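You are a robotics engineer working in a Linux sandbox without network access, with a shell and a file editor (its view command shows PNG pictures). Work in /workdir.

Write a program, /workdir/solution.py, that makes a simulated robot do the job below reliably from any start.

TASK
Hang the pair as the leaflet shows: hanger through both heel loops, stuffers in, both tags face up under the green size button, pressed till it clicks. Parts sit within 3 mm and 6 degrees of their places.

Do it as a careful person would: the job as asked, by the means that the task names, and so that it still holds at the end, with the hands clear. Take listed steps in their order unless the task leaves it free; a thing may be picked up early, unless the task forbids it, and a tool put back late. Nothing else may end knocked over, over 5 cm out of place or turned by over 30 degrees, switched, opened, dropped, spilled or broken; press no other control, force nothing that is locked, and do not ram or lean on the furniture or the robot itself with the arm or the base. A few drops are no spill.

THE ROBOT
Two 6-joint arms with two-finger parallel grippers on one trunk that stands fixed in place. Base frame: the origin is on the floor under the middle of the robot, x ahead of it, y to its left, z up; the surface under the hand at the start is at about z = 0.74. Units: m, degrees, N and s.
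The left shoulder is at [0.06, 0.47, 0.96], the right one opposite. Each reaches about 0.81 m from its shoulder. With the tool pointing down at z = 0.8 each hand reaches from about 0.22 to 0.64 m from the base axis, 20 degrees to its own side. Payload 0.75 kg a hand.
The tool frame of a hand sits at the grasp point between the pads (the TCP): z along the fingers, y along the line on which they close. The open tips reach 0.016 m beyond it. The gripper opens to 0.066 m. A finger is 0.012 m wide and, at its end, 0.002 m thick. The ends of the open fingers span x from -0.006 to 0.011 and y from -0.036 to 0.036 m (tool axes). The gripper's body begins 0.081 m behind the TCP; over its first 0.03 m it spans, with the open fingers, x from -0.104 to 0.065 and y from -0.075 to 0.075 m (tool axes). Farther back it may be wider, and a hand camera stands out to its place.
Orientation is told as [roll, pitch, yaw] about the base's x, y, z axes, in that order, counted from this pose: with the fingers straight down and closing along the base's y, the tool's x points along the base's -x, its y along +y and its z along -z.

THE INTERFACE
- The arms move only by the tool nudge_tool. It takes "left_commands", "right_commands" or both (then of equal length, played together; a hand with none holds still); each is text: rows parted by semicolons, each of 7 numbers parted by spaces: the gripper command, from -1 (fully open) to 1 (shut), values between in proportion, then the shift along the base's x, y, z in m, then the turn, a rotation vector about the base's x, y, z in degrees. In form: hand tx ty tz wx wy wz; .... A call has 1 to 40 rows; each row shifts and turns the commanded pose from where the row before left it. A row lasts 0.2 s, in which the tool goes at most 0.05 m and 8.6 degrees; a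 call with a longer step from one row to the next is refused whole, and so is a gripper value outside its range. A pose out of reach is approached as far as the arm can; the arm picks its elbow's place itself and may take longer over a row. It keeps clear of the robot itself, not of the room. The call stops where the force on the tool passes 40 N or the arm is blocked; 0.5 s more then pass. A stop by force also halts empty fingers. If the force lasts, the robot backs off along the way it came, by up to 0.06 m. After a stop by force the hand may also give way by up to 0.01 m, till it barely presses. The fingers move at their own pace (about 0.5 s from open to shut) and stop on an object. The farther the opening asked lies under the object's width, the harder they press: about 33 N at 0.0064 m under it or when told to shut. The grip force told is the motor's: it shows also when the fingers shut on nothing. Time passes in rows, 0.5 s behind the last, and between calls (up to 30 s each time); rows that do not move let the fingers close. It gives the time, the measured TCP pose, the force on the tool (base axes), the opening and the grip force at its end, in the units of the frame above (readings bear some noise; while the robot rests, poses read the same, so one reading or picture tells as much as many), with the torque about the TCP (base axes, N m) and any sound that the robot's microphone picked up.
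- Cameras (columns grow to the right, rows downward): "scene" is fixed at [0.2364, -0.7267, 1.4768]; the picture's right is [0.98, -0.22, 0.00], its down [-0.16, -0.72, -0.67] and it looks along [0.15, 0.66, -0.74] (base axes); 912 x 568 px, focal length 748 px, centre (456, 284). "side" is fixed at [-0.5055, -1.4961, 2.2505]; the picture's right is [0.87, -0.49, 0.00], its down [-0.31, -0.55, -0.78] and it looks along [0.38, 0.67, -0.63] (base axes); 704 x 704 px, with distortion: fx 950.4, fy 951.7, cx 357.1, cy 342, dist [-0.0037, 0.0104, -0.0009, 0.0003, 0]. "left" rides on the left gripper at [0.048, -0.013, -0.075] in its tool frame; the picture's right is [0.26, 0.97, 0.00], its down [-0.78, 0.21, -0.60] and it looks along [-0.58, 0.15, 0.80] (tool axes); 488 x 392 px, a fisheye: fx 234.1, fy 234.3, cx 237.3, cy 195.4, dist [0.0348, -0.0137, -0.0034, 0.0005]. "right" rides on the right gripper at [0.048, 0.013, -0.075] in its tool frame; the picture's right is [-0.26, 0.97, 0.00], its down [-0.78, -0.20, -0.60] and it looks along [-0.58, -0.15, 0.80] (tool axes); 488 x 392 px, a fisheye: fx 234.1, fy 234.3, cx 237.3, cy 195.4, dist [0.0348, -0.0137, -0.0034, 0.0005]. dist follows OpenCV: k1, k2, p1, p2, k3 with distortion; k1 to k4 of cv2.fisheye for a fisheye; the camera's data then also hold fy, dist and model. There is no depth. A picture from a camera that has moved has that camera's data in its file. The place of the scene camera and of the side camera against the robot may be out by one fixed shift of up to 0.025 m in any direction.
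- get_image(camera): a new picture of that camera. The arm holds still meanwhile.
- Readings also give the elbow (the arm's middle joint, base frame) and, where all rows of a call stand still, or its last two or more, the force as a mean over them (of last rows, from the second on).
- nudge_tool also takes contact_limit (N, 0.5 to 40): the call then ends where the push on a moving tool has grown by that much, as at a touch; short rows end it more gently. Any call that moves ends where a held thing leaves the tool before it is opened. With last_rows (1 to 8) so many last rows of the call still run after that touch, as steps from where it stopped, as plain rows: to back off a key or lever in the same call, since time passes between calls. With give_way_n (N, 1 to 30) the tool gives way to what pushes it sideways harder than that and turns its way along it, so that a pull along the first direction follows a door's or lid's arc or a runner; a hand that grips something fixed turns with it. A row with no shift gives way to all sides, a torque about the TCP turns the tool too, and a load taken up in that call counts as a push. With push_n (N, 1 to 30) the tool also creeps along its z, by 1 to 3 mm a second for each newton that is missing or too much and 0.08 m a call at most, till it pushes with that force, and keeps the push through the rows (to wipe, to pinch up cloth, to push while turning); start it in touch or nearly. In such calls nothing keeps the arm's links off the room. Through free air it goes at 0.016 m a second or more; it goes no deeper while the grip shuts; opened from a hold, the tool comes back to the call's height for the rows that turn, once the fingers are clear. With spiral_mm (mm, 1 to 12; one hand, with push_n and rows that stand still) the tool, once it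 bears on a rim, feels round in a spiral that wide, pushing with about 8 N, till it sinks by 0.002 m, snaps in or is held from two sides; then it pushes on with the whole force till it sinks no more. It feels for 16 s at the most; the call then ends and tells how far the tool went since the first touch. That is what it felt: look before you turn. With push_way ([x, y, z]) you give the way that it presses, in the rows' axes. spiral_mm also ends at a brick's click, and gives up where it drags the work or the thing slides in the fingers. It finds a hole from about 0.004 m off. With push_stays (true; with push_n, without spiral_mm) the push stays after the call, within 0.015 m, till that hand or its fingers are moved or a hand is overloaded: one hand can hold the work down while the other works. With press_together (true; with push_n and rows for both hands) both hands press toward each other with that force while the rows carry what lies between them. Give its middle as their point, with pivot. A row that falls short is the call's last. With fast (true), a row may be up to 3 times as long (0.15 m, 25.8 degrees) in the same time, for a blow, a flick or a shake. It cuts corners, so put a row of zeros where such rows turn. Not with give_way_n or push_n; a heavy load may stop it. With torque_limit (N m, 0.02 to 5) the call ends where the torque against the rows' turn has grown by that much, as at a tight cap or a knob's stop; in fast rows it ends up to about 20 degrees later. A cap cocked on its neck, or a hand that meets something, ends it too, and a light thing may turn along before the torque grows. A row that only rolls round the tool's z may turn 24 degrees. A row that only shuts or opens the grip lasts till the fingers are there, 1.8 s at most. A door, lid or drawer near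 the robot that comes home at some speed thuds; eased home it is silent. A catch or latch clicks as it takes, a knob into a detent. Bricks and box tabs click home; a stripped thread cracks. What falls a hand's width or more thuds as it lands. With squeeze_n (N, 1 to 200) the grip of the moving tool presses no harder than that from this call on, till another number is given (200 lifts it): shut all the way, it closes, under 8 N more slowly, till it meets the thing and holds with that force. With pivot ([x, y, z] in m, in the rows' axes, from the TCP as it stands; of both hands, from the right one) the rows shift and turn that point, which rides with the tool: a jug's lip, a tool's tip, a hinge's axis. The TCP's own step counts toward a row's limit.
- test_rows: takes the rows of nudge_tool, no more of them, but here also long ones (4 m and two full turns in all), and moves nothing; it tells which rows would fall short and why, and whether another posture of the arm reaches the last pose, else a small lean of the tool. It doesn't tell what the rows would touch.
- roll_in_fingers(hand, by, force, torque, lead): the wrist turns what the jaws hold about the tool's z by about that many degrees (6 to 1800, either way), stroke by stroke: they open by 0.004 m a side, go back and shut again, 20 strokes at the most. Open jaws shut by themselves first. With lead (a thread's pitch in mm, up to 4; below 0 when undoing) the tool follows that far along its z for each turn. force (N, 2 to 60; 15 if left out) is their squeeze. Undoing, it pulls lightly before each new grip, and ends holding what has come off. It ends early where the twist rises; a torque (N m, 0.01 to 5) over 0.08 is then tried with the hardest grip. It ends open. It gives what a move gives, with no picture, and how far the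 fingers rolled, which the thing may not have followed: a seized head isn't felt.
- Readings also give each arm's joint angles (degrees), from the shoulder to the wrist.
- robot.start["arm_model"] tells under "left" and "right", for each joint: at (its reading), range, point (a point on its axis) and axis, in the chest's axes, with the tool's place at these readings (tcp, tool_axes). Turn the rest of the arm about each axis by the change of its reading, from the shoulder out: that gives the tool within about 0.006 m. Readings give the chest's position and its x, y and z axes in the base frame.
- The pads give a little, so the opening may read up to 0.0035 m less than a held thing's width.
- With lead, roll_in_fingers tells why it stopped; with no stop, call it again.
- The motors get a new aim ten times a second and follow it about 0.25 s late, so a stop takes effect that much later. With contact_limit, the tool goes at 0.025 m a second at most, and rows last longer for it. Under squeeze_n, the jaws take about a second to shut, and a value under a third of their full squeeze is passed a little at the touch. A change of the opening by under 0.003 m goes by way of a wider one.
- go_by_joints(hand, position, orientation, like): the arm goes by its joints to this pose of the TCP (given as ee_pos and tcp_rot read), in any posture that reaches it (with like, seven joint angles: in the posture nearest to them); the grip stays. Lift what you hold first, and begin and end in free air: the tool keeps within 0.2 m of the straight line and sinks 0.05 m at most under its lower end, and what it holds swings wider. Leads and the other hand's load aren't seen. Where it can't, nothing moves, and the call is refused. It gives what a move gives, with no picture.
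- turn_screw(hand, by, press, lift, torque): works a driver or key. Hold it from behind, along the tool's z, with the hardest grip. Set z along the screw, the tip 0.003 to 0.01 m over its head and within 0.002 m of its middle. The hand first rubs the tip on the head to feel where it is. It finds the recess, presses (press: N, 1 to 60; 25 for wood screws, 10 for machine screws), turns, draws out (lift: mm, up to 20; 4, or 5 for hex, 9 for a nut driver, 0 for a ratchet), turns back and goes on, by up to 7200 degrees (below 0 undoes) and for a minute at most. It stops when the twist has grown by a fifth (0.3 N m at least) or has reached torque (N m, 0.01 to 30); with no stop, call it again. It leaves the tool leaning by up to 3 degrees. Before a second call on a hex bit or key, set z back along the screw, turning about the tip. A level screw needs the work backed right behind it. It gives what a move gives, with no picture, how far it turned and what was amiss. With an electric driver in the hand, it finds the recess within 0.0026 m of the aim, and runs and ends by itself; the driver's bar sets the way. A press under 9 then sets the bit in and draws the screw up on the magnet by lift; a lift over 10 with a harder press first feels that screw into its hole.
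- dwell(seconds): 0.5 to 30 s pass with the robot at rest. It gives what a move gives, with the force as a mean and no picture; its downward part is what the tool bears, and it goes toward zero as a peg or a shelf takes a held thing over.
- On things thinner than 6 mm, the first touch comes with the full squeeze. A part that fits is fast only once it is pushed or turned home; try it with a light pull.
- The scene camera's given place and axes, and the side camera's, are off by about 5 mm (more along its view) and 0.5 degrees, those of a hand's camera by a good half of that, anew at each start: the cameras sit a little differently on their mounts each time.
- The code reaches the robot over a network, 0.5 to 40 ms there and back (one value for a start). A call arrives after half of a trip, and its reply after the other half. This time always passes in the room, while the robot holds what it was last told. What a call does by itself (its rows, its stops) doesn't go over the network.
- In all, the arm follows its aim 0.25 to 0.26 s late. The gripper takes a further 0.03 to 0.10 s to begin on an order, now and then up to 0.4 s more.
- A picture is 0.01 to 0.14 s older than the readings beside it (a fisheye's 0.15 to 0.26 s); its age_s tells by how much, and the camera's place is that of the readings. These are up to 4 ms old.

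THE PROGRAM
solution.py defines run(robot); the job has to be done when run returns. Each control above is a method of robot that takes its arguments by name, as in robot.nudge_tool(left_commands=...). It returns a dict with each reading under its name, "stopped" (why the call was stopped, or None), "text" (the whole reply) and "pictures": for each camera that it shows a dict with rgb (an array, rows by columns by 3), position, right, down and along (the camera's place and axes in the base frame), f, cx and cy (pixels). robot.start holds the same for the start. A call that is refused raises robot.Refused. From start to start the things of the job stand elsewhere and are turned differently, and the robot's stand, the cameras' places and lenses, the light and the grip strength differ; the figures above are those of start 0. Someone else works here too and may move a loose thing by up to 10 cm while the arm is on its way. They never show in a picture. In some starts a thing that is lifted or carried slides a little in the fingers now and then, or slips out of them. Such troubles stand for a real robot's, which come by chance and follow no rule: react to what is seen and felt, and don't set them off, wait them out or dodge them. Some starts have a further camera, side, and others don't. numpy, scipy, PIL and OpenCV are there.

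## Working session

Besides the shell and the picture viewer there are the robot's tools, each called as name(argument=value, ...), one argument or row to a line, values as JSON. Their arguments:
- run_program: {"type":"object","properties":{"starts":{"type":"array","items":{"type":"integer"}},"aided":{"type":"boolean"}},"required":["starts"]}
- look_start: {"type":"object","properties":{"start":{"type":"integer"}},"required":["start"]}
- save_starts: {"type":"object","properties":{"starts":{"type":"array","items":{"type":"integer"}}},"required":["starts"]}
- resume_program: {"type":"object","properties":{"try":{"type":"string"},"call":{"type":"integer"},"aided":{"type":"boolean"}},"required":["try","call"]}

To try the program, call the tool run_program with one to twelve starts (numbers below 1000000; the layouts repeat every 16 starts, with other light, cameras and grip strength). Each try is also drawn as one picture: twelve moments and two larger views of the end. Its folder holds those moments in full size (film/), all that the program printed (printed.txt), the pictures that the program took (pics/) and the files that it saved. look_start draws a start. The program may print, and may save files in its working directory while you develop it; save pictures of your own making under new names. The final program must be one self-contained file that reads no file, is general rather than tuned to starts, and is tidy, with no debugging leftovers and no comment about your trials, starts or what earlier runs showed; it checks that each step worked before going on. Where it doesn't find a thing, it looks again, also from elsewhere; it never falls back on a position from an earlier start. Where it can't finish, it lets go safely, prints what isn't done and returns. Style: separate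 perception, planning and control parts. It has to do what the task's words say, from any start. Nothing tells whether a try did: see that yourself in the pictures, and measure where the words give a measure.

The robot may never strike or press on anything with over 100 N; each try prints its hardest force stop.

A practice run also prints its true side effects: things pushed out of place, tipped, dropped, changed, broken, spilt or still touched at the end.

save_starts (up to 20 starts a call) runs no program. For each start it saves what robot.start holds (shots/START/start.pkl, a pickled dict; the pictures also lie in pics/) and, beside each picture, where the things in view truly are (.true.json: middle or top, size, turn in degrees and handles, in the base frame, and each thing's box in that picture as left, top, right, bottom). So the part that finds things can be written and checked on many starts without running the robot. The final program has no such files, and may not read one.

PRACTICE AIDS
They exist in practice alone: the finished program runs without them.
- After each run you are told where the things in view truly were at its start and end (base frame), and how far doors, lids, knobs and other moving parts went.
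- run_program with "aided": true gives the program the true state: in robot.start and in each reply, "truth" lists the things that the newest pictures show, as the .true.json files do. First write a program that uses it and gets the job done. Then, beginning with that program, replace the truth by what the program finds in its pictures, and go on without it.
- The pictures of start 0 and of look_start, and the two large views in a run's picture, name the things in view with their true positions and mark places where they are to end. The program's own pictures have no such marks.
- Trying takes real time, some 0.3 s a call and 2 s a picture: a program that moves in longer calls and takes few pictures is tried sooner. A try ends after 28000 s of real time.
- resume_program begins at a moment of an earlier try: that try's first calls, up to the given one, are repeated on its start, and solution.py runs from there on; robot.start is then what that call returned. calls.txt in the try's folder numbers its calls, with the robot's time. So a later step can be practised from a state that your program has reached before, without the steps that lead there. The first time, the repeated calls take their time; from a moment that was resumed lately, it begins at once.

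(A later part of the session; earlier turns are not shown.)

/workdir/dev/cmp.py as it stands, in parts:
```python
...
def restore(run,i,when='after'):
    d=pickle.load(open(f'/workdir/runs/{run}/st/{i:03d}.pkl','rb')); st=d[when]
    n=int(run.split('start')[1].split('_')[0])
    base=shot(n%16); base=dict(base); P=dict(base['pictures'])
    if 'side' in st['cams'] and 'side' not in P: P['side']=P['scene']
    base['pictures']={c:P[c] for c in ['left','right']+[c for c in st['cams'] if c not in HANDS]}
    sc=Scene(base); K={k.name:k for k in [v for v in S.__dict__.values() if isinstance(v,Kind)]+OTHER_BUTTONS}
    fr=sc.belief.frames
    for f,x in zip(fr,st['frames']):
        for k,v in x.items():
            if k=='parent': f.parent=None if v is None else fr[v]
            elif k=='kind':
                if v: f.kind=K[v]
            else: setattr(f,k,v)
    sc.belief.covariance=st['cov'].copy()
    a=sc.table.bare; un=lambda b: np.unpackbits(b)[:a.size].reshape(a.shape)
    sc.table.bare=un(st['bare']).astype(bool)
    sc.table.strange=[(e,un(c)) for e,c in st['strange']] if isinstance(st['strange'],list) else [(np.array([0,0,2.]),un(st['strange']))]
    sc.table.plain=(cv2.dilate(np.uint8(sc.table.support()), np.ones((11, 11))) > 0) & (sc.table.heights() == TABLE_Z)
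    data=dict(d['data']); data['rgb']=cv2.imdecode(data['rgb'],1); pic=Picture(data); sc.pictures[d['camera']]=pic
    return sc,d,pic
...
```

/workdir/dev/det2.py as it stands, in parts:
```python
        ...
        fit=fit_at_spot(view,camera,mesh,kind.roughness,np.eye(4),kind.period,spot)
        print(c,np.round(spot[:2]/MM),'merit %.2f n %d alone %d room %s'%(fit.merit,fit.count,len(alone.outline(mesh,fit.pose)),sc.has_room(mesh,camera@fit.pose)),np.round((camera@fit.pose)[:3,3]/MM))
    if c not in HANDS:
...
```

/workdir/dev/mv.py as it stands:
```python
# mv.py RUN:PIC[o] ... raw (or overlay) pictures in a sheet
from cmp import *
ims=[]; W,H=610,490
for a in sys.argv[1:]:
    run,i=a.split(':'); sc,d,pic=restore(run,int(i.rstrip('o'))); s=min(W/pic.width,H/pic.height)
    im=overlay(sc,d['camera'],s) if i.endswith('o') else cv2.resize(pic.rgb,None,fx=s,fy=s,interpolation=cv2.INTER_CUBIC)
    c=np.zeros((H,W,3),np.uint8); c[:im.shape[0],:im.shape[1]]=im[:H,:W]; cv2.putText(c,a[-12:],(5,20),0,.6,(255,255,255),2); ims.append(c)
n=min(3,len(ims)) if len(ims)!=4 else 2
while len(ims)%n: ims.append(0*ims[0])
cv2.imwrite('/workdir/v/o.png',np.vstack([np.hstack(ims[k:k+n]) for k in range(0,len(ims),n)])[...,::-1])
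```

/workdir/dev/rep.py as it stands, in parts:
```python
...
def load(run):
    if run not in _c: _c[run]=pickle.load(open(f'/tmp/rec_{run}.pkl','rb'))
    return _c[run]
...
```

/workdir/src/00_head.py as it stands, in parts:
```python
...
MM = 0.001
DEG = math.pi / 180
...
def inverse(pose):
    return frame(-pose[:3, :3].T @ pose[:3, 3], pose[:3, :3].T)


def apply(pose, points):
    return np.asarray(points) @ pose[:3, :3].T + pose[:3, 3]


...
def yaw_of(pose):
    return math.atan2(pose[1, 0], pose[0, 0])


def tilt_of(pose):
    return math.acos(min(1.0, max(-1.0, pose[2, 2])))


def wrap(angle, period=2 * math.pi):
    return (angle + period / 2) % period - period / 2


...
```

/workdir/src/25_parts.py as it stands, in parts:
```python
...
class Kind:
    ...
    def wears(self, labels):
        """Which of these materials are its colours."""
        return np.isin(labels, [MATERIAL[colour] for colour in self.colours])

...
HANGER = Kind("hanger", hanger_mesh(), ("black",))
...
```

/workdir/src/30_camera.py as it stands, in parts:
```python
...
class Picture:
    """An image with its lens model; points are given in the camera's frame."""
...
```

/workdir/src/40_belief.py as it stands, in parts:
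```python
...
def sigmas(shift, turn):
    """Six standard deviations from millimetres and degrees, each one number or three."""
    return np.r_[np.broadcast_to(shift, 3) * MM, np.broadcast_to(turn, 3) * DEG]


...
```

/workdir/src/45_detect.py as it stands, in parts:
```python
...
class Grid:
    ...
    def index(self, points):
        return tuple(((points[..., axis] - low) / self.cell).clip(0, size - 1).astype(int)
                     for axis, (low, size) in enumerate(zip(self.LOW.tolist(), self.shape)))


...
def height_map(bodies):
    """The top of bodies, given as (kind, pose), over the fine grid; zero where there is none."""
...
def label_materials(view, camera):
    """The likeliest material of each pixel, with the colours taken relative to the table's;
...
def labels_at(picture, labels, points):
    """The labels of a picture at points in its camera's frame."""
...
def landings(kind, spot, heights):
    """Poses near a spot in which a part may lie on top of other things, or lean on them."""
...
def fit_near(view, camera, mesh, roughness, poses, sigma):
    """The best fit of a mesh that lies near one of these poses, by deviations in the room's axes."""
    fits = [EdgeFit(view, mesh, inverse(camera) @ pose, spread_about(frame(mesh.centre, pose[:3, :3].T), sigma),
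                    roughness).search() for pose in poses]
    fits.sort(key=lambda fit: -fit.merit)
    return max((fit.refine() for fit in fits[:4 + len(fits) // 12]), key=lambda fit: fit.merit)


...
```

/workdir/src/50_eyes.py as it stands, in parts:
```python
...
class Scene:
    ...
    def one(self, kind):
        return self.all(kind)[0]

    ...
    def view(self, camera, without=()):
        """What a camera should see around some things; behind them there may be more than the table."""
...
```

```bash
cd /workdir && sed -n 472,600p runs/041_start2009/log.txt | cut -c1-200 | grep -v "row\|follow" | head -90
```

```text
 571.5     mv l n23 190.4mm err [-15.4  61.5   2.3] [ 8.7  3.6 32.1] dq [ 5.66  9.   -9.   -9.    9.    9.  ] qe [ -1.98  -9.34  14.01  18.03  -2.14 -43.49] trim [-0.06  0.02 -0.09  0.18] el 85 F [-0.
 574.0   shut 12 gap 0.2 19.0
 574.0 SETBACK kraft tag : the kraft tag has slipped
 574.0 UNLOAD kraft tag
 574.9   shut 12 gap 0.2 19.2
 578.1     mv l n6 50.0mm err [ 0.  -1.  -0.4] [-0.   0.1 -0.1] dq [ 0.   -3.66 -4.05  0.23  7.7  -0.37] qe [-0.02  0.19 -0.24 -0.15  0.08  0.12] trim [-0.15  0.09 -0.12  0.2 ] el 81 F [-3.2, 5.1, -4.
 579.1   pic 145 call 371 left 0.1s res:0.37/75/0 jig:0.56/260/1 han:0.56/125/1 lef:0.50/260/2 rig:0.47/219/2 bar:0.17/94/17! stu:0.29/21/0 stu:0.52/23/0
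 579.1   pic 146 call 372 scene 0.2s res:0.66/162/0 rig:0.56/260/1 lef:0.49/214/0 jig:0.71/260/0 han:0.66/154/0 stu:0.36/25/0 stu:0.45/23/0 bar:0.33/110/1 gre:0.43/35/0 yel:0.47/20/0 red:0.40/19/0
 579.1   pic 147 call 373 side 0.2s res:0.61/143/0 rig:0.58/260/1 lef:0.47/173/0 jig:0.70/226/0 han:0.61/128/0 stu:0.34/19/0 stu:0.44/19/0 bar:0.35/92/0 gre:0.34/27/0 yel:0.41/17/0 red:0.36/17/0
 579.1   discover kraft tag ['left', 'scene', 'side'] True [412.  91. 763.] -30 tilt 1
 584.6     mv l n5 40.0mm err [0.4 0.2 0.2] [-0.  -0.2 -0.1] dq [-0.   -2.04 -4.56  0.15  6.59 -0.29] qe [ 0.01 -0.05  0.06  0.09 -0.11  0.12] trim [-0.12  0.07 -0.11  0.2 ] el 76 F [3.4, -3.9, -0.3]
 589.9     mv l n17 354.9mm err [ 1.  -1.3  1.1] [-0.6 -0.2  0.1] dq [-9.   -9.    9.    3.34  9.   -8.98] qe [ 0.09 -0.14 -0.11  0.1  -0.35 -0.02] trim [-0.07  0.08 -0.09  0.23] el 122 F [1.2, 2.6, -
 589.9   pic 148 call 377 scene 0.2s res:0.71/168/0 rig:0.57/260/1 lef:0.49/215/0 jig:0.71/260/0 han:0.66/155/0 stu:0.36/24/0 stu:0.53/23/0 bar:0.45/83/1 kra:0.47/95/0 gre:0.43/35/0 yel:0.46/20/0 red:
 589.9   pic 149 call 378 side 0.2s res:0.68/152/0 rig:0.58/260/1 lef:0.47/173/0 jig:0.70/226/0 han:0.61/129/0 stu:0.33/19/0 stu:0.51/19/0 bar:0.50/70/0 kra:0.42/87/0 gre:0.34/27/0 yel:0.40/17/0 red:0
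 589.9   pic 150 call 379 scene 0.3s res:0.72/168/0 jig:0.71/260/0 yel:0.45/20/0 red:0.40/19/0 *rig:0.57/260/0 *lef:0.49/215/0 *han:0.66/155/0 *stu:0.36/24/0 *stu:0.53/23/0 *bar:0.46/82/1 *kra:0.46/10
 589.9      hanger [ 0.66 -0.35 69.51] -0.2
 589.9   pic 151 call 380 side 0.3s res:0.68/151/0 jig:0.71/225/0 yel:0.37/17/0 red:0.35/17/0 *rig:0.58/260/1 *lef:0.48/173/0 *han:0.61/128/0 *stu:0.34/19/0 *stu:0.52/19/0 *bar:0.50/69/0 *kra:0.42/88/
 589.9      hanger [ 0.67 -0.35 69.5 ] -0.2
 589.9   pic 152 call 381 scene 0.3s res:0.71/168/0 rig:0.56/260/0 lef:0.49/215/0 jig:0.70/260/0 han:0.66/154/0 stu:0.37/24/0 stu:0.53/23/0 bar:0.46/82/1 kra:0.47/99/0 gre:0.43/35/0 yel:0.45/20/0 red:
 589.9 CARRY barcode tag left aside tip [-41.   0.  -3.] lean 10c roll 0 cost 8.0 from [396. 102. 763.] 1 to [400. 164. 762.] -16 call 381
 599.3     mv l n17 355.6mm err [-0.5  0.8  0.4] [0.2 0.1 0.1] dq [ 9.  9. -9.  9. -9. -9.] qe [ 0.01 -0.05 -0.01 -0.04  0.32 -0.06] trim [-0.06  0.08 -0.07  0.23] el 92 F [0.6, 0.6, -1.2]
 599.3   pic 153 call 384 left 0.2s res:0.35/189/2 jig:0.52/110/2 lef:-0.17/11/0! kra:0.58/206/2 *bar:0.51/227/2
 601.8     mv l n6 32.6mm err [-0.1  0.1  0.7] [ 0.1 -0.1  0.1] dq [ 0.39  3.09  1.81  0.13 -5.63 -0.29] qe [-0.07 -0.1   0.04  0.19  0.07 -0.27] trim [-0.05  0.08 -0.03  0.22] el 94 F [2.7, -2.6, -2.
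 601.8   pic 154 call 386 left 0.1s res:0.50/205/0 jig:0.44/67/1 lef:0.43/19/1 kra:0.63/260/2 *bar:0.62/217/2
 601.8    steered [-0.01 -0.41  0.63] [0.57 0.3  0.24]
 603.6     mv l n3 13.4mm err [ 0.1  0.7 -1.6] [ 0.2 -0.1  0. ] dq [ 0.08  1.23  0.92  0.41 -2.79 -0.4 ] qe [-0.    0.17  0.08  0.25 -0.13 -0.21] trim [-0.07  0.07 -0.11  0.19] el 95 F [1.2, -1.2, -2.
 605.0     mv l n1 1.7mm err [ 0.1  0.3 -0.6] [0.1 0.1 0.1] dq [ 0.   -0.2   0.   -0.24  0.03  0.2 ] qe [ 0.01  0.11 -0.08  0.02  0.11 -0.1 ] trim [-0.12  0.07 -0.12  0.19] el 94 F [4.6, -6.0, -3.7]
 605.0   pic 155 call 389 left 0.1s res:0.62/193/0 jig:0.41/51/1 lef:0.35/18/0 kra:0.62/260/1 *bar:0.64/179/1
 605.0    steered [ 0.07  0.11 -0.49] [ 0.43 -0.02  0.17]
 606.5   shut 12 gap 39.4 11.0
 606.5   pic 156 call 391 left 0.1s *bar:0.65/137/2 res:0.58/176/0 jig:0.43/52/1 kra:0.61/260/2
 606.5      in hand [ 0.19 -0.16 -0.58] [0.96 0.12 0.36] gap 39.4
 608.3     mv l n3 25.0mm err [-0.1 -0.2 -0.1] [-0.1  0.  -0.3] dq [ 0.   -2.96 -0.38 -0.67  3.26  0.98] qe [ 0.01 -0.04  0.09 -0.07 -0.17  0.28] trim [-0.1   0.05 -0.11  0.18] el 94 F [-0.1, -0.7, -3
 608.3   pic 157 call 393 left 0.2s *bar:0.28/260/1 res:0.43/194/1 jig:0.50/85/2 kra:0.15/20/1!
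 608.3      in hand [ 0.13 -0.06 -0.41] [ 0.99 -0.1   0.44] gap 39.4
 609.5   shut 12 gap 39.4 11.8
 609.5   REFIND True
 617.6     mv l n16 72.8mm err [ 0.7 -1.2  2.2] [-0.1 -0.2 -0.2] dq [-6.83 -5.51  9.    9.   -6.05 -9.  ] qe [ 0.02 -0.31 -0.11 -0.09 -0.1   0.4 ] trim [-0.06  0.06  0.02  0.24] el 133 F [-0.1, -2.8, 
 617.6   pic 158 call 397 left 0.3s *bar:0.10/183/2!! res:0.67/260/0 jig:0.55/80/1 lef:0.42/96/1 rig:0.38/49/1 kra:-0.02/164/1!!
 617.6      in hand [-2.25 -0.13 11.01] [ 1.8  43.51  2.13] gap 39.3
 618.9   shut 12 gap 39.3 10.9
 618.9   REFIND False
 618.9   BRINGFAIL the barcode tag has slipped
 618.9 SETBACK kraft tag : the barcode tag has slipped
 618.9 UNLOAD barcode tag
 621.7   shut 12 gap 39.3 10.7
 623.7     mv l n3 25.0mm err [ 0.  -0.3 -1.6] [ 0.2  0.1 -0. ] dq [ 0.   -5.09  0.56 -4.7  -1.84  6.26] qe [-0.03  0.32 -0.16 -0.1   0.01  0.12] trim [-0.2   0.08 -0.02  0.29] el 133 F [0.2, -2.9, -3
 623.7   pic 159 call 401 left 0.3s *bar:0.10/169/1!! res:0.64/197/0 jig:0.64/130/1 lef:0.53/162/1 han:0.46/20/1 rig:0.45/56/1 kra:-0.02/180/2!!
 623.7      in hand [-2.25 -0.14 11.01] [ 1.8  43.51  2.13] gap 39.3
 626.1     mv l n5 26.4mm err [-1.1  0.8 -0.7] [ 0.4  0.2 -0.2] dq [-4.72  8.35 -9.   -9.    7.71  3.75] qe [-0.06 -0.05  0.17 -0.19 -0.09  0.38] trim [-0.2   0.03 -0.    0.27] el 124 F [-0.9, 2.4, -2
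 626.1   pic 160 call 403 left 0.3s *bar:0.09/187/3!! res:0.70/260/1 jig:0.45/23/0 lef:0.47/148/0 rig:0.33/29/1 kra:-0.03/179/0!!
 626.1      in hand [-2.25 -0.14 11.01] [ 1.8  43.51  2.13] gap 39.3
 628.2     mv l n3 15.9mm err [-0.1  0.9 -0.5] [-0.2  0.1  0.1] dq [ 0.03  3.25 -1.03  2.17  0.42 -3.47] qe [ 0.08 -0.03  0.19  0.18 -0.1  -0.38] trim [-0.19 -0.03  0.01  0.26] el 123 F [-0.5, -2.2, -
 628.2   pic 161 call 405 left 0.3s *bar:0.13/187/3!! res:0.60/260/5 jig:0.38/25/4 lef:0.26/49/1 rig:0.12/15/0! kra:0.06/131/6!!
 628.2      in hand [-2.25 -0.13 11.01] [ 1.8  43.51  2.13] gap 39.3
 628.2    steered [-0.9   1.54 -1.1 ] [ 0.25  0.12 -0.01]
 629.8     mv l n1 2.3mm err [0.5 0.5 1. ] [ 0.  -0.3  0. ] dq [ 0.44  0.    0.    0.69 -1.   -0.37] qe [ 0.01 -0.06  0.09  0.21  0.27 -0.17] trim [-0.19 -0.03  0.01  0.26] el 123 F [0.6, 0.1, -1.1]
 629.8   pic 162 call 407 left 0.3s *bar:0.12/187/3!! res:0.70/260/2 jig:0.40/23/1 lef:0.21/49/2! rig:0.15/18/2! kra:0.07/139/4!!
 629.8      in hand [-2.25 -0.13 11.01] [ 1.8  43.51  2.13] gap 39.3
 629.8   brought barcode tag 2.6 mm 0.4 0.6 deg [0.56 0.48 2.28] el 123
 633.3     mv l n2 16.6mm err [-0.1  0.8 -0.6] [-0.3 -0.2  0.3] dq [ 0.   -3.06  0.59 -2.24 -0.11  3.33] qe [-0.04  0.15  0.13  0.27  0.22 -0.8 ] trim [-0.24 -0.04 -0.    0.22] el 124 F [2.0, -5.4, -4
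 633.3   pic 163 call 411 left 0.2s res:0.64/260/1 jig:0.48/21/0 lef:0.45/145/0 rig:0.34/22/1 kra:-0.03/183/1!! *bar:0.39/233/4
 635.6     mv l n5 40.0mm err [-0.2  0.2  0.1] [-0.2 -0.2 -0.1] dq [-0.   -7.16  0.71 -5.84  0.14  8.7 ] qe [-0.02 -0.05  0.24  0.51 -0.03 -0.57] trim [-0.22 -0.06  0.    0.15] el 125 F [1.0, -6.2, -3
 635.6   pic 164 call 413 scene 0.2s res:0.61/137/0 rig:0.56/260/0 lef:0.48/213/0 jig:0.71/260/0 han:0.66/154/0 stu:0.37/24/0 stu:0.55/23/0 kra:0.04/114/1!! bar:0.40/102/2 gre:0.44/35/0 yel:0.45/20/0 
 635.6   pic 165 call 414 side 0.3s res:0.57/117/0 rig:0.58/260/0 lef:0.47/174/0 jig:0.71/223/0 han:0.59/130/0 stu:0.34/19/0 stu:0.52/19/0 kra:0.06/96/1!! bar:0.44/88/0 gre:0.34/27/0 yel:0.41/17/0 red
 635.6   discover kraft tag ['side', 'scene'] True [395. 149. 762.] -44 tilt 1
 635.6 CARRY barcode tag left aside tip [-41.   0.  -3.] lean 0b roll 0 cost 11.9 from [398. 170. 762.] -1 to [400. 104. 762.] -1 call 414
 651.1     mv l n38 16.5mm err [-0.8  0.4 -1.5] [0.1 0.2 0.1] dq [ 9.    1.68 -9.   -9.    3.73  9.  ] qe [ 0.    0.15  0.08 -0.12 -0.03  0.  ] trim [-0.24 -0.09 -0.07  0.14] el 103 F [2.0, -1.7, -2.5
 651.1   pic 166 call 418 left 0.1s res:0.50/260/0 jig:0.64/127/1 kra:0.64/260/2 *bar:0.61/118/1
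 653.4     mv l n5 30.1mm err [-1.2 -0.1 -0.5] [ 0.1  0.2 -0. ] dq [-0.11  3.87  0.43  0.37 -4.61 -0.56] qe [-0.08  0.08 -0.01 -0.12  0.17  0.05] trim [-0.25 -0.09 -0.1   0.14] el 103 F [0.8, -0.5, -2
 653.4   pic 167 call 420 left 0.1s res:0.51/216/0 jig:0.61/82/1 kra:0.65/260/1 *bar:0.61/150/0
 653.4    steered [-1.12 -0.   -0.73] [ 0.14  0.34 -0.07]
 655.0     mv l n2 11.7mm err [-1.1  0.6  0. ] [ 0.2  0.3 -0.1] dq [ 0.04  1.46  0.25  0.22 -2.05 -0.2 ] qe [-0.03 -0.01  0.02 -0.04  0.33  0.09] trim [-0.25 -0.09 -0.1   0.14] el 104 F [-3.4, 3.5, -1
 656.3     mv l n1 1.3mm err [ 0.5 -0.1 -0. ] [ 0.  -0.1  0.1] dq [ 0.03  0.    0.    0.04 -0.35 -0.09] qe [-0.02  0.03 -0.05  0.17 -0.06 -0.24] trim [-0.25 -0.09 -0.1   0.14] el 104 F [2.8, -2.2, -2.
 656.3   pic 168 call 423 left 0.1s res:0.58/200/0 kra:0.64/260/0 jig:0.58/67/1 *bar:0.60/167/0
 656.3    steered [ 0.55 -0.07 -0.02] [ 0.08 -0.19  0.14]
 657.7   shut 12 gap 39.3 11.3
 657.7   pic 169 call 425 left 0.1s *bar:0.55/141/0 res:0.56/204/1 kra:0.66/260/31! jig:0.58/66/1
 657.7      in hand [-0.54 -0.12 -0.24] [-0.25 -0.7   0.18] gap 39.3
 659.6     mv l n3 25.0mm err [ 1.3 -1.7  0.3] [-0.2 -0.2  0.2] dq [-0.   -3.19 -0.42 -0.07  3.61  0.1 ] qe [-0.06  0.12 -0.3   0.08 -0.1  -0.27] trim [-0.3  -0.   -0.11  0.17] el 103 F [9.4, -9.7, -2
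 659.6   pic 170 call 427 left 0.2s *bar:0.28/260/0 res:0.53/205/1 jig:0.65/116/1 kra:0.25/71/8!
 659.6      in hand [-0.53 -0.08 -0.05] [-0.21 -0.65  0.14] gap 39.3
 660.7   shut 12 gap 39.3 11.1
 660.7   REFIND False
 666.3     mv l n7 63.7mm err [-1.5  1.1  1.3] [ 0.  0. -0.] dq [-5.35  7.75 -9.   -0.4   5.83 -4.37] qe [-0.06 -0.42  0.51  0.   -0.08 -0.03] trim [-0.24 -0.05  0.08  0.01] el 90 F [-3.5, 2.7, -0.7]
 666.3   pic 171 call 430 left 0.2s *bar:0.29/260/0 res:0.54/91/0 jig:0.63/217/2 kra:-0.01/260/1!!
 666.3      in hand [-0.53 -0.07 -0.02] [-0.15 -0.58  0.13] gap 39.3
 667.4   shut 12 gap 39.3 10.9
 667.4   REFIND False
 672.3     mv l n3 17.0mm err [-0.2  0.5 -0.3] [ 0.2  0.1 -0.1] dq [ 0.13  2.08 -0.02 -0.15 -2.29  0.11] qe [-0.03  0.07 -0.07  0.12  0.22  0.02] trim [-0.25 -0.03  0.04  0.02] el 90 F [-1.3, 3.1, -2.
```

```bash
cd /workdir/dev && python mv.py 041_start2009:153 041_start2009:154 041_start2009:154o 041_start2009:156 041_start2009:157 041_start2009:158
```

```text
(no output)
```

View /workdir/v/o.png

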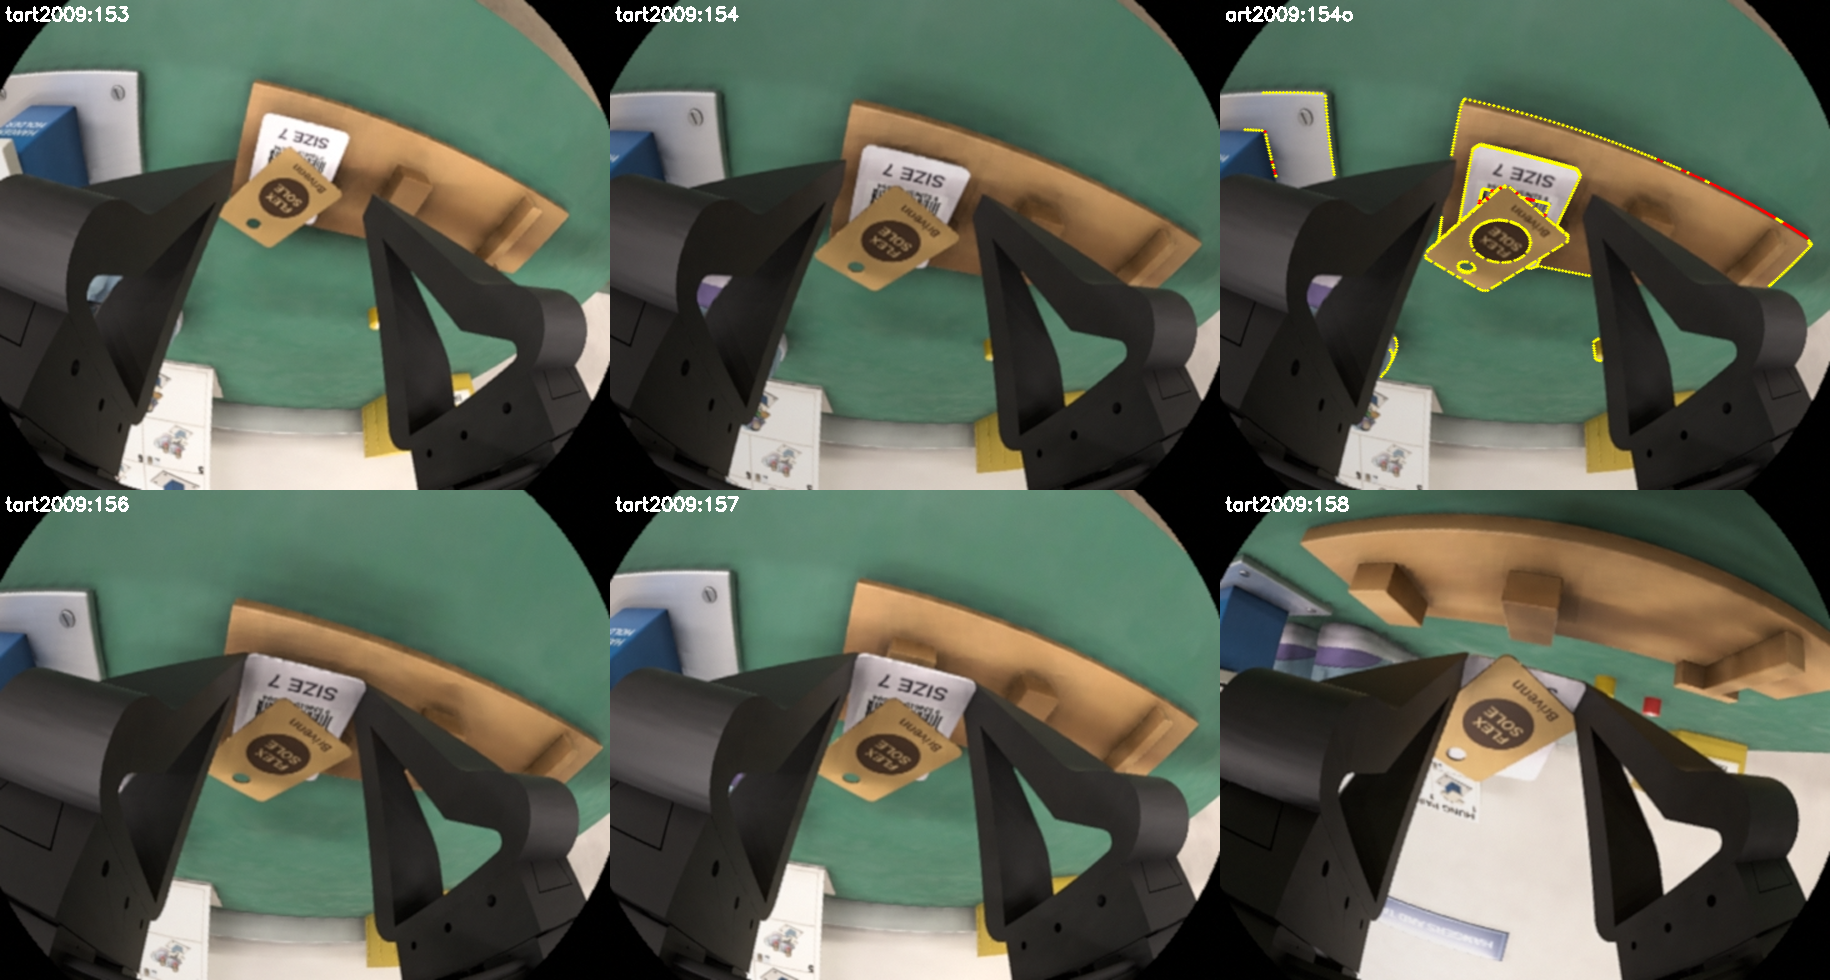

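```bash
cd /workdir && grep -n "discover\|CARRY\|SETBACK\|pic " runs/041_start2003/log.txt | cut -c1-200 | sed -n 10,50p; cd dev; V=1 python redisc.py 041_start2003 2>&1 | head -30
```

```text
12:  18.7   pic 1 call 7 scene 0.3s res:0.55/43/0 rig:0.64/260/0 jig:0.63/259/1 lef:0.64/225/1 stu:0.56/48/1 bar:0.58/97/0 stu:0.60/37/1 yel:0.49/21/1 red:0.56/21/1 gre:0.43/29/0
13:  18.7   pic 2 call 8 side 0.3s res:0.43/260/0 lef:0.54/260/1 rig:0.50/260/1 jig:0.53/260/0 han:0.40/146/0 stu:0.56/63/0 stu:0.33/61/1 bar:0.68/127/0 kra:0.57/128/0 gre:0.51/32/0 yel:0.47/23/0 red:
14:  18.7   pic 3 call 9 scene 0.2s res:0.51/43/0 rig:0.63/260/0 jig:0.63/260/1 lef:0.64/226/1 stu:0.53/48/0 bar:0.57/97/0 stu:0.59/37/0 yel:0.45/21/0 red:0.55/21/1 gre:0.42/29/0
15:  18.7 CARRY hanger right final tip [-28.   0.   9.] lean 30b roll 0 cost 3.8 from [301. 137. 762.] 14 to [ 383. -147.  810.] 0 call 9
17:  28.9   pic 4 call 12 right 0.4s res:0.65/137/1 kra:0.56/20/1 *han:0.43/208/2
20:  31.7   pic 5 call 14 right 0.1s res:0.68/180/0 kra:0.36/24/1 *han:0.48/253/2
26:  36.4   pic 6 call 18 right 0.3s res:0.65/189/0 kra:0.44/31/0 *han:0.43/260/2
30:  38.0   pic 7 call 20 right 0.2s *han:0.36/260/2 res:0.71/94/0
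33:  40.1   pic 8 call 22 right 0.1s *han:0.48/257/1 res:0.71/105/1
39:  45.0 SETBACK hanger : the hanger has slipped
43:  50.2   pic 9 call 30 right 0.1s res:0.57/260/0 jig:0.60/183/1 kra:0.53/184/0 bar:0.57/197/0
44:  50.2   pic 10 call 31 scene 0.2s res:0.58/32/0 rig:-0.30/3/0! jig:0.66/153/0 lef:0.69/218/1 stu:0.57/48/0 bar:0.57/94/0 stu:0.61/37/1 yel:0.45/21/0 red:0.51/21/0 gre:0.41/29/0
45:  50.2   pic 11 call 32 side 0.2s res:0.47/231/0 lef:0.54/260/1 rig:0.50/260/2 jig:0.55/260/0 stu:0.59/63/0 stu:0.43/61/0 bar:0.67/127/0 kra:0.58/128/0 gre:0.51/32/0 yel:0.46/23/0 red:0.38/22/0
46:  50.2   discover hanger ['right', 'scene', 'side'] False [351.  49. 740.] 11 tilt 0
49:  67.7   pic 12 call 36 scene 0.2s res:0.55/41/0 rig:0.64/260/0 jig:0.63/257/0 lef:0.64/227/1 stu:0.56/48/0 bar:0.58/96/0 stu:0.60/37/0 yel:0.47/21/0 red:0.52/21/0 gre:0.41/29/0
50:  67.7   pic 13 call 37 side 0.2s res:0.46/251/0 lef:0.52/260/1 rig:0.49/260/1 jig:0.53/260/0 stu:0.57/63/0 stu:0.34/61/1 bar:0.68/127/0 kra:0.59/128/0 gre:0.51/32/0 yel:0.47/23/0 red:0.38/22/0
51:  67.7   discover hanger ['scene', 'side'] True [328.  49. 743.] 13 tilt 6
52:  67.7   pic 14 call 38 scene 0.3s res:0.54/41/0 jig:0.63/258/0 yel:0.47/21/0 red:0.52/21/0 *rig:0.64/260/0 *lef:0.65/224/1 *han:-0.35/2/0! *kra:-0.60/0/0! *stu:0.53/48/0 *bar:0.57/95/0 *stu:0.59/3
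53:  67.7   pic 15 call 39 side 0.5s res:0.52/211/0 jig:0.53/260/0 yel:0.46/23/0 red:0.38/22/0 *lef:0.53/260/1 *rig:0.49/260/1 *han:0.44/68/1 *stu:0.57/63/0 *stu:0.32/61/1 *bar:0.68/127/0 *kra:0.55/12
54:  67.7   pic 16 call 40 scene 0.2s res:0.53/42/0 rig:0.63/260/0 jig:0.65/253/0 lef:0.63/223/1 han:-0.35/2/0! stu:0.55/48/0 bar:0.58/95/0 stu:0.60/37/0 yel:0.48/21/0 red:0.52/21/0 gre:0.45/29/0
55:  67.7 CARRY kraft tag left aside tip [-36.   0.  -3.] lean 0b roll 0 cost 4.0 from [326.  38. 762.] 14 to [326.  38. 762.] 14 call 40
57:  83.1   pic 17 call 43 left 0.4s res:0.34/260/3 han:0.20/206/5!! jig:0.68/250/4 bar:0.58/260/2 lef:-0.21/7/0! *kra:0.71/260/1
58:  83.1   pic 18 call 44 scene 0.2s res:0.25/111/1! rig:0.65/231/1 jig:0.61/138/0 lef:0.62/223/1 han:-0.42/1/0! kra:0.67/34/0 stu:0.53/48/0 stu:0.60/37/0 yel:0.46/21/0 red:0.51/21/0 gre:0.45/29/0
59:  83.1   pic 19 call 45 side 0.2s res:0.47/163/0 lef:0.52/260/1 rig:0.49/260/1 jig:0.53/260/0 han:0.34/70/1 stu:0.56/63/0 stu:0.35/61/1 bar:0.66/127/0 kra:0.59/123/0 gre:0.51/32/0 yel:0.46/23/0 red
61:  86.2   pic 20 call 47 left 0.4s res:0.36/192/3 han:0.07/161/5!! jig:0.60/130/2 bar:0.59/260/1 *kra:0.65/260/1
62:  86.2   pic 21 call 48 scene 0.2s res:0.26/97/1! rig:0.63/260/0 jig:0.59/170/0 lef:0.63/222/1 han:-0.42/1/0! kra:0.63/23/0 stu:0.55/48/0 stu:0.60/37/0 yel:0.45/21/0 red:0.50/21/0 gre:0.45/29/0
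63:  86.2   pic 22 call 49 side 0.3s res:0.44/159/0 lef:0.53/260/1 rig:0.50/260/1 jig:0.53/260/0 han:0.36/66/0 stu:0.57/63/0 stu:0.34/61/1 bar:0.66/127/0 kra:0.56/92/0 gre:0.50/32/0 yel:0.46/23/0 red:
67:  90.2   pic 23 call 52 left 0.4s res:0.40/159/1 han:0.07/120/6!! jig:0.54/101/2 bar:0.60/260/0 *kra:0.65/260/1
68:  90.2   pic 24 call 53 scene 0.2s res:0.26/90/1! rig:0.63/260/0 jig:0.61/180/0 lef:0.64/224/1 han:-0.42/1/0! stu:0.55/48/0 stu:0.60/37/0 yel:0.47/21/0 red:0.50/21/0 gre:0.46/29/0
69:  90.2   pic 25 call 54 side 0.3s res:0.44/153/0 lef:0.52/260/1 rig:0.50/260/1 jig:0.53/260/0 han:0.37/67/0 stu:0.57/63/0 stu:0.35/61/1 bar:0.66/127/0 kra:0.57/91/0 gre:0.52/32/0 yel:0.47/23/0 red:
72:  92.9   pic 26 call 56 left 0.4s *kra:0.65/260/1 res:0.40/161/2 han:0.05/146/7!! jig:0.55/121/2 bar:0.60/260/1
75:  95.2   pic 27 call 58 left 0.4s *kra:0.59/260/0 res:0.43/191/1 han:0.08/192/9!! jig:0.69/231/2 bar:0.58/260/0 lef:-0.27/4/0!
78:  97.8   pic 28 call 60 left 0.1s *kra:0.59/260/0 res:0.40/180/0 han:0.28/136/5 jig:0.63/199/1 bar:0.60/260/1
81:  99.8   pic 29 call 62 left 0.1s *kra:0.66/260/0 res:0.48/168/1 han:0.25/127/1! jig:0.55/127/1 bar:0.57/260/1
85: 101.4   pic 30 call 64 left 0.1s *kra:0.68/260/0 res:0.46/159/1 han:0.23/116/1! jig:0.55/117/1 bar:0.59/260/1
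89: 104.3   pic 31 call 67 left 0.2s res:0.48/228/2 han:0.34/147/0 jig:0.66/208/2 bar:0.60/260/1 *kra:0.66/260/2
91: 104.3   pic 32 call 68 scene 0.2s res:0.24/96/1! rig:0.63/260/0 jig:0.59/160/0 lef:0.63/227/1 kra:0.66/26/0 stu:0.54/48/0 stu:0.64/37/0 yel:0.46/21/0 red:0.50/21/0 gre:0.46/29/0
92: 104.3 CARRY kraft tag left aside tip [-36.   0.  -3.] lean 0b roll 0 cost 3.2 from [326.  38. 762.] 14 to [327.  37. 762.] 14 call 68
94: 112.3   pic 33 call 70 left 0.2s res:0.51/260/1 han:0.38/150/0 jig:0.69/250/1 bar:0.60/260/1 lef:-0.20/8/0! *kra:0.73/260/0
96: 114.8   pic 34 call 72 left 0.2s res:0.51/224/2 han:0.35/150/1 jig:0.61/130/1 bar:0.60/260/1 *kra:0.67/260/0
100: 117.9   pic 35 call 75 left 0.1s res:0.49/163/1 han:0.30/124/1 jig:0.51/101/1 bar:0.60/260/1 *kra:0.69/260/1
    cand [328.  48. 743.] [2.] [(0.0, 0), (np.float64(0.48), 1)]
041_start2003 67.7 hanger ['scene', 'side'] was True [328.  49. 743.] 13 6 now True [328.  49. 743.] 13 6
```

```bash
cd /workdir/dev && python mv.py 041_start2003:9 041_start2003:10 041_start2003:11 041_start2003:12 041_start2003:14o 041_start2003:15o; cat ../src/25_parts.py | sed -n 1,400p | grep -n "class Kind" -A95
```

```text
132:class Kind:
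133-    """A sort of thing: its shape, the materials to look for, the turn after which it looks the
134-    same, how far the shape may be off the real one, how high its axis is if it lies on its broad or
135-    on its narrow side, and how much less well than others it stands out from the table."""
136-    name: str
137-    mesh: Mesh
138-    colours: tuple
139-    period: float = 2 * math.pi
140-    roughness: float = 0.25 * MM
141-    lying_heights: tuple = ()
142-    faintness: float = 0.0
143-    skin: np.ndarray = field(init=False)
144-    hull: np.ndarray = field(init=False)
145-
146-    def __post_init__(self):
147-        self.skin = self.mesh.surface(1.5 * MM)
148-        self.hull = self.mesh.surface(max(4 * MM, self.mesh.radius / 12))
149-
150-    def wears(self, labels):
151-        """Which of these materials are its colours."""
152-        return np.isin(labels, [MATERIAL[colour] for colour in self.colours])
153-
154-    def stances(self):
155-        """The poses in which it rests on a level surface, each with the turn that leaves its outline alike."""
156-        lying = [frame(height * UP, turn(math.pi / 2)) for height, turn in zip(self.lying_heights, (rot_x, rot_y))]
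157-        return [(np.eye(4), self.period)] + [(stance, math.pi) for stance in lying]
158-
159-    def reversal(self):
160-        """The half turn about its middle that swaps its head and its foot."""
161-        return frame(2 * self.mesh.centre[2] * UP, rot_y(math.pi))
162-
163-
164-ROUND = 1e-6
165-JIG = Kind("jig", jig_mesh(), ("blue", "white", "metal"), roughness=0.35 * MM)
166-REST = Kind("rest", rest_mesh(), ("wood", "kraft"), roughness=0.5 * MM)
167-HANGER = Kind("hanger", hanger_mesh(), ("black",))
168-KRAFT_TAG = Kind("kraft tag", tag_mesh("kraft"), ("kraft",))
169-BARCODE_TAG = Kind("barcode tag", tag_mesh("white"), ("white",))
170-LEFT_SHOE, RIGHT_SHOE = (Kind(name, shoe_mesh(side), ("cloth", "purple", "lining"), roughness=0.5 * MM, faintness=0.08)
171-                         for name, side in (("left shoe", 1), ("right shoe", -1)))
172-STUFFER = Kind("stuffer", stuffer_mesh(), ("pulp",), period=math.pi, lying_heights=(15.4 * MM, 19.8 * MM))
173-BUTTON = Kind("green button", button_mesh("green", "lit green"), ("green", "lit green"), period=ROUND,
174-              lying_heights=(9.3 * MM,), faintness=0.11)
175-OTHER_BUTTONS = [Kind(colour + " button", button_mesh(colour, colour), (colour,), period=ROUND)
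176-                 for colour in ("yellow", "red")]
177-SHOES, TAGS = (LEFT_SHOE, RIGHT_SHOE), (KRAFT_TAG, BARCODE_TAG)
178-
179-FINGERS = [finger_mesh(side, "black") for side in (-1, 1)]
180-FINGER_MASKS = [finger_mesh(side, "unknown", grow=0.5) for side in (-1, 1)]
181-HAND = hand_mesh()
182-# The rail of the fingers, which covers the foot of the hand camera's picture.
183-RAIL_MASK = Mesh([box(-40, -34, -300, 300, -110, -56.5, "unknown")])
184-
185-# The robot's own deck, which overhangs the table.
186-DECK_EDGE, DECK_TOP = 0.18, 0.835
187-DECK = Mesh([box(-200, DECK_EDGE / MM, -600, 600, 785, DECK_TOP / MM, "unknown")])
188-
189-
190-def place(x, y, z, yaw=0):
191-    """A level pose given in millimetres and degrees."""
192-    return flat(x * MM, y * MM, z * MM, yaw * DEG)
193-
194-
195-# Where the rest offers its parts.
196-ON_REST = {HANGER: place(17.1, 65, 22), KRAFT_TAG: place(20, -35.3, 22), BARCODE_TAG: place(20, -100.3, 22)}
197-
198-
```

View /workdir/v/o.png

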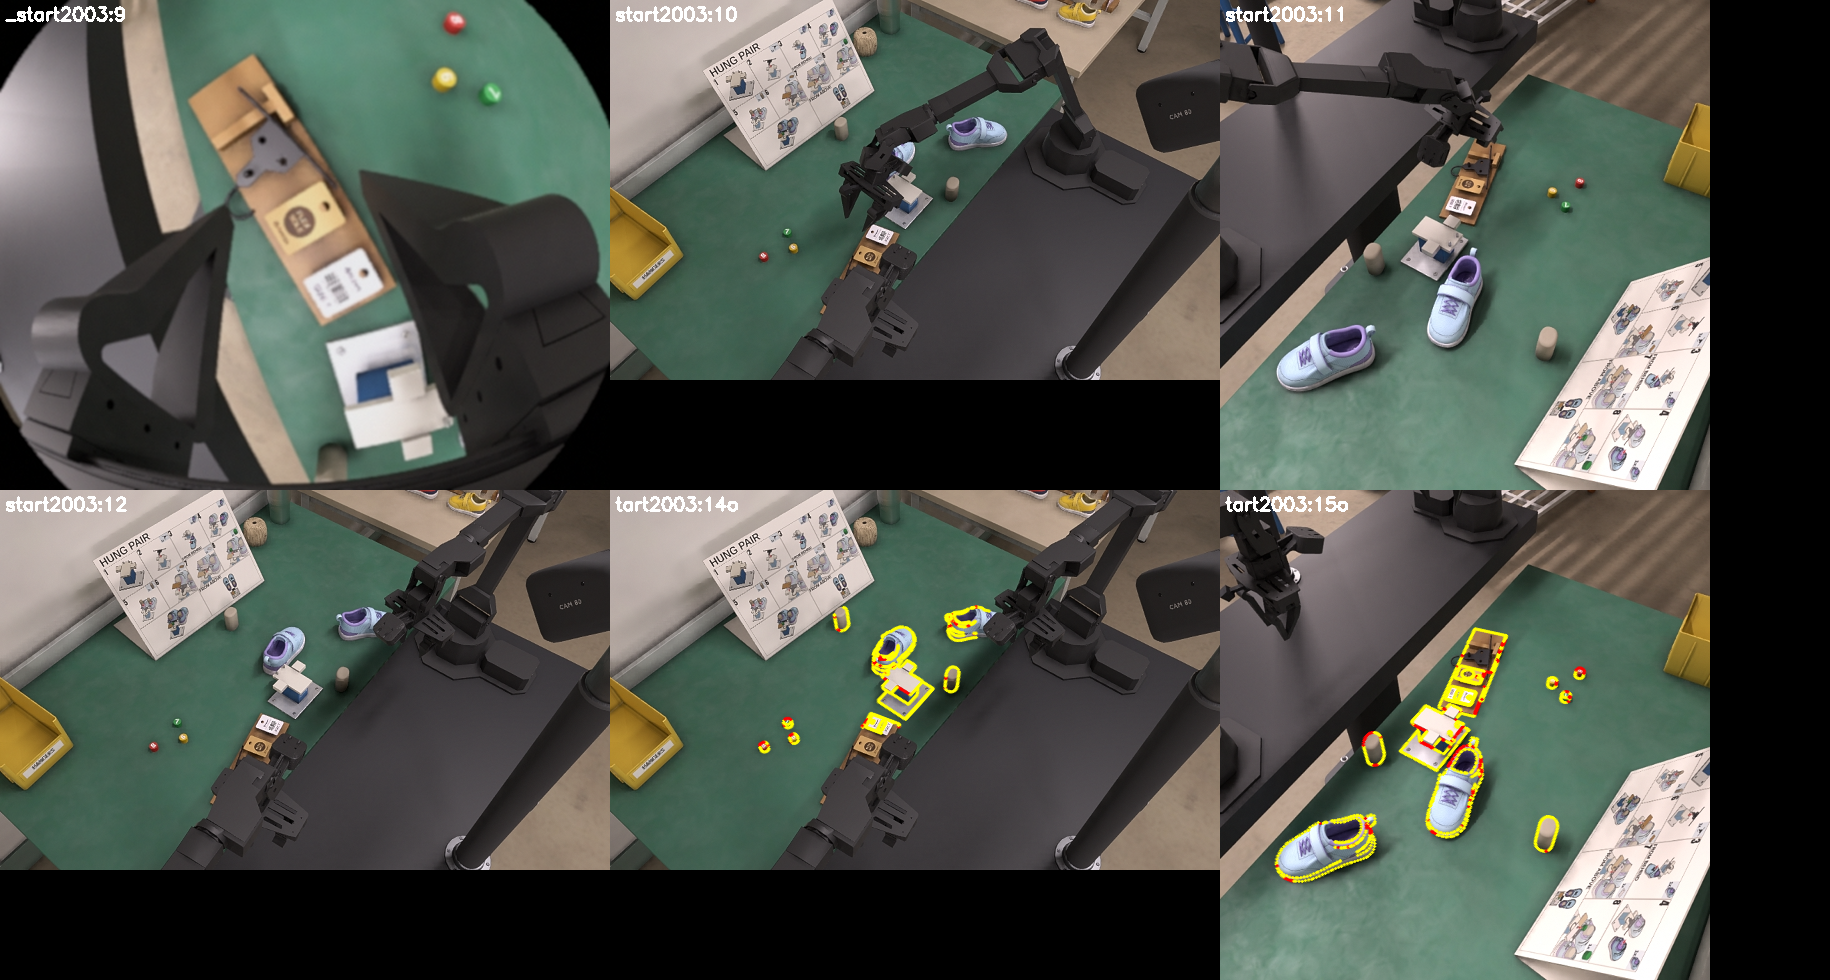

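```bash
cd /workdir/dev && cat cmp.py | head -60; cat > t1.py <<'E'
from cmp import *
run='041_start2003'
sc=restore(run,11)[0]
for c,i in (('right',9),('scene',10),('side',11)):
    d=pickle.load(open(f'/workdir/runs/{run}/st/{i:03d}.pkl','rb')); data=dict(d['data']); data['rgb']=cv2.imdecode(data['rgb'],1); sc.pictures[c]=Picture(data)
t=sc.one(HANGER); kind=t.kind
print(t.found,t.middle,kind.mesh.centre,kind.mesh.radius)
others=[o for o in sc.things if o.found and not o.held]
t0=time.time()
poses=landings(kind,t.middle,height_map((o.kind,o.pose) for o in others)); print(len(poses),time.time()-t0)
for name in ('right','side'):
    picture,camera=sc.pictures[name],sc.cameras[name].pose
    unlike=[o for o in others if o.kind.colours!=kind.colours]
    labels=label_materials(sc.view(name,unlike),camera)
    cv2.imwrite(f'/workdir/v/l_{name}.png',np.hstack([picture.rgb[...,::-1],np.repeat(np.uint8(255*kind.wears(labels))[...,None],3,2)]))
    col=np.array([kind.wears(labels_at(picture,labels,apply(inverse(camera)@p,kind.hull))).sum() for p in poses])
    order=np.argsort(col)[::-1]
    mids=np.array([apply(p,kind.mesh.centre) for p in poses])
    d=np.linalg.norm(mids[:,:2]-[.274,.084],axis=1)+np.abs([wrap(yaw_of(p)-26*DEG) for p in poses])*.06
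    for i in np.argsort(d)[:4]:
        f=fit_near(sc.view(name),camera,kind.mesh,kind.roughness,[poses[i]],sigmas((8,8,4),(7,7,10)))
        print(name,np.round(mids[i]/MM),round(yaw_of(poses[i])/DEG),round(tilt_of(poses[i])/DEG),col[i],len(kind.hull),'rank',list(order).index(i),'merit %.2f'%f.merit,np.round(apply(camera@f.pose,kind.mesh.centre)/MM),round(yaw_of(camera@f.pose)/DEG),round(tilt_of(camera@f.pose)/DEG))
    for i in order[:5]: print('  top',np.round(mids[i]/MM),round(yaw_of(poses[i])/DEG),col[i])
E
python t1.py
```

```text
from tl import *
def restore(run,i,when='after'):
    d=pickle.load(open(f'/workdir/runs/{run}/st/{i:03d}.pkl','rb')); st=d[when]
    n=int(run.split('start')[1].split('_')[0])
    base=shot(n%16); base=dict(base); P=dict(base['pictures'])
    if 'side' in st['cams'] and 'side' not in P: P['side']=P['scene']
    base['pictures']={c:P[c] for c in ['left','right']+[c for c in st['cams'] if c not in HANDS]}
    sc=Scene(base); K={k.name:k for k in [v for v in S.__dict__.values() if isinstance(v,Kind)]+OTHER_BUTTONS}
    fr=sc.belief.frames
    for f,x in zip(fr,st['frames']):
        for k,v in x.items():
            if k=='parent': f.parent=None if v is None else fr[v]
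            elif k=='kind':
                if v: f.kind=K[v]
            else: setattr(f,k,v)
    sc.belief.covariance=st['cov'].copy()
    a=sc.table.bare; un=lambda b: np.unpackbits(b)[:a.size].reshape(a.shape)
    sc.table.bare=un(st['bare']).astype(bool)
    sc.table.strange=[(e,un(c)) for e,c in st['strange']] if isinstance(st['strange'],list) else [(np.array([0,0,2.]),un(st['strange']))]
    sc.table.plain=(cv2.dilate(np.uint8(sc.table.support()), np.ones((11, 11))) > 0) & (sc.table.heights() == TABLE_Z)
    data=dict(d['data']); data['rgb']=cv2.imdecode(data['rgb'],1); pic=Picture(data); sc.pictures[d['camera']]=pic
    return sc,d,pic
def overlay(sc,cam,scale=2,things=None):
    pic=sc.pictures[cam]; im=cv2.resize(pic.rgb,None,fx=scale,fy=scale,interpolation=cv2.INTER_CUBIC)
    for t in things or sc.things:
        if not t.found: continue
        v=sc.view(cam,[t]); P=inverse(sc.cameras[cam].pose)@t.pose
        try: o=v.outline(t.kind.mesh,P)
        except Exception as e: continue
        if not len(o): continue
        o.scan(4); r,wt=o.matches(P,1.3)
        for p,w in zip((o.pixels+.5)*scale-.5,wt): cv2.circle(im,(int(p[0]*16),int(p[1]*16)),16,(255,255,0) if w>0.3 else (255,0,0),-1,cv2.LINE_AA,4)
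    return im
if __name__=='__main__':
    run=sys.argv[1]
    if sys.argv[2]=='v':
        ims=[]
        for i in sys.argv[3:]:
            raw=i.endswith('r'); sc,d,pic=restore(run,int(i.rstrip('r')))
            s=2 if d['camera'] in HANDS else 1.07 if d['camera']=='scene' else 1.1
            im=cv2.resize(pic.rgb,None,fx=s,fy=s,interpolation=cv2.INTER_CUBIC) if raw else overlay(sc,d['camera'],s)
            c=np.zeros((784,976,3),np.uint8); c[:im.shape[0],:im.shape[1]]=im[:784,:976]; cv2.putText(c,i,(5,25),0,.9,(255,255,255),2); ims.append(c)
        if len(ims)>1 and len(ims)%2: ims.append(0*ims[0])
        im=ims[0] if len(ims)==1 else np.vstack([np.hstack(ims[k:k+2]) for k in range(0,len(ims),2)])
        cv2.imwrite('/workdir/v/o.png',im[...,::-1]); sys.exit()
    for i in sys.argv[2:]:
        sc,d,pic=restore(run,int(i)); T=d['truth']
        if isinstance(T,dict): T=T['things']
        print('pic',i,d['camera'],'jig',np.round(sc.one(JIG).pose[:3,3]/MM,1),'%.1f'%(yaw_of(sc.one(JIG).pose)/DEG))
        for t in sc.things:
            c=[x for x in T or [] if x['name']==NAME.get(t.name)]
            if not c: continue
            m=apply(t.pose,[CEN.get(NAME[t.name],0)*MM,0,0]); x=min(c,key=lambda x:np.linalg.norm(np.array(x['centre'][:2])-m[:2]))
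            if np.linalg.norm(np.array(x['centre'][:2])-m[:2])<.12: print('  %-12s est'%t.name,np.round(m/MM,1),'%.1f'%(yaw_of(t.pose)/DEG),'true',np.round(np.array(x['centre'][:2])/MM),x['foot_top_z'][0],x['yaw']+90)
False [0.33 0.04 0.75] [-0.03  0.    0.01] 0.07646417169832297
1345 0.6806960105895996
right [276.  94. 762.] 18 11 12 128 rank 19 merit 0.26 [274.  87. 762.] 25 4
right [276.  94. 765.] 36 13 16 128 rank 2 merit 0.27 [275.  86. 762.] 26 8
right [276.  69. 761.] 18 13 10 128 rank 70 merit 0.28 [274.  87. 762.] 25 6
right [276.  69. 762.] 36 10 12 128 rank 23 merit 0.22 [275.  87. 764.] 26 2
  top [251.  69. 764.] 89 17
  top [326.  94. 768.] -104 16
  top [276.  94. 765.] 36 16
  top [251.  69. 759.] -16 15
  top [301. 119. 765.] -176 15
side [276.  94. 762.] 18 11 56 128 rank 2 merit 0.32 [274.  87. 761.] 25 12
side [276.  94. 765.] 36 13 42 128 rank 18 merit 0.27 [276.  84. 764.] 26 14
side [276.  69. 761.] 18 13 37 128 rank 35 merit 0.31 [275.  85. 764.] 24 13
side [276.  69. 762.] 36 10 50 128 rank 4 merit 0.28 [276.  83. 765.] 25 12
  top [301.  69. 769.] 125 58
  top [326.  69. 769.] 144 58
  top [276.  94. 762.] 18 56
  top [301.  69. 767.] 108 51
  top [276.  69. 762.] 36 50
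```

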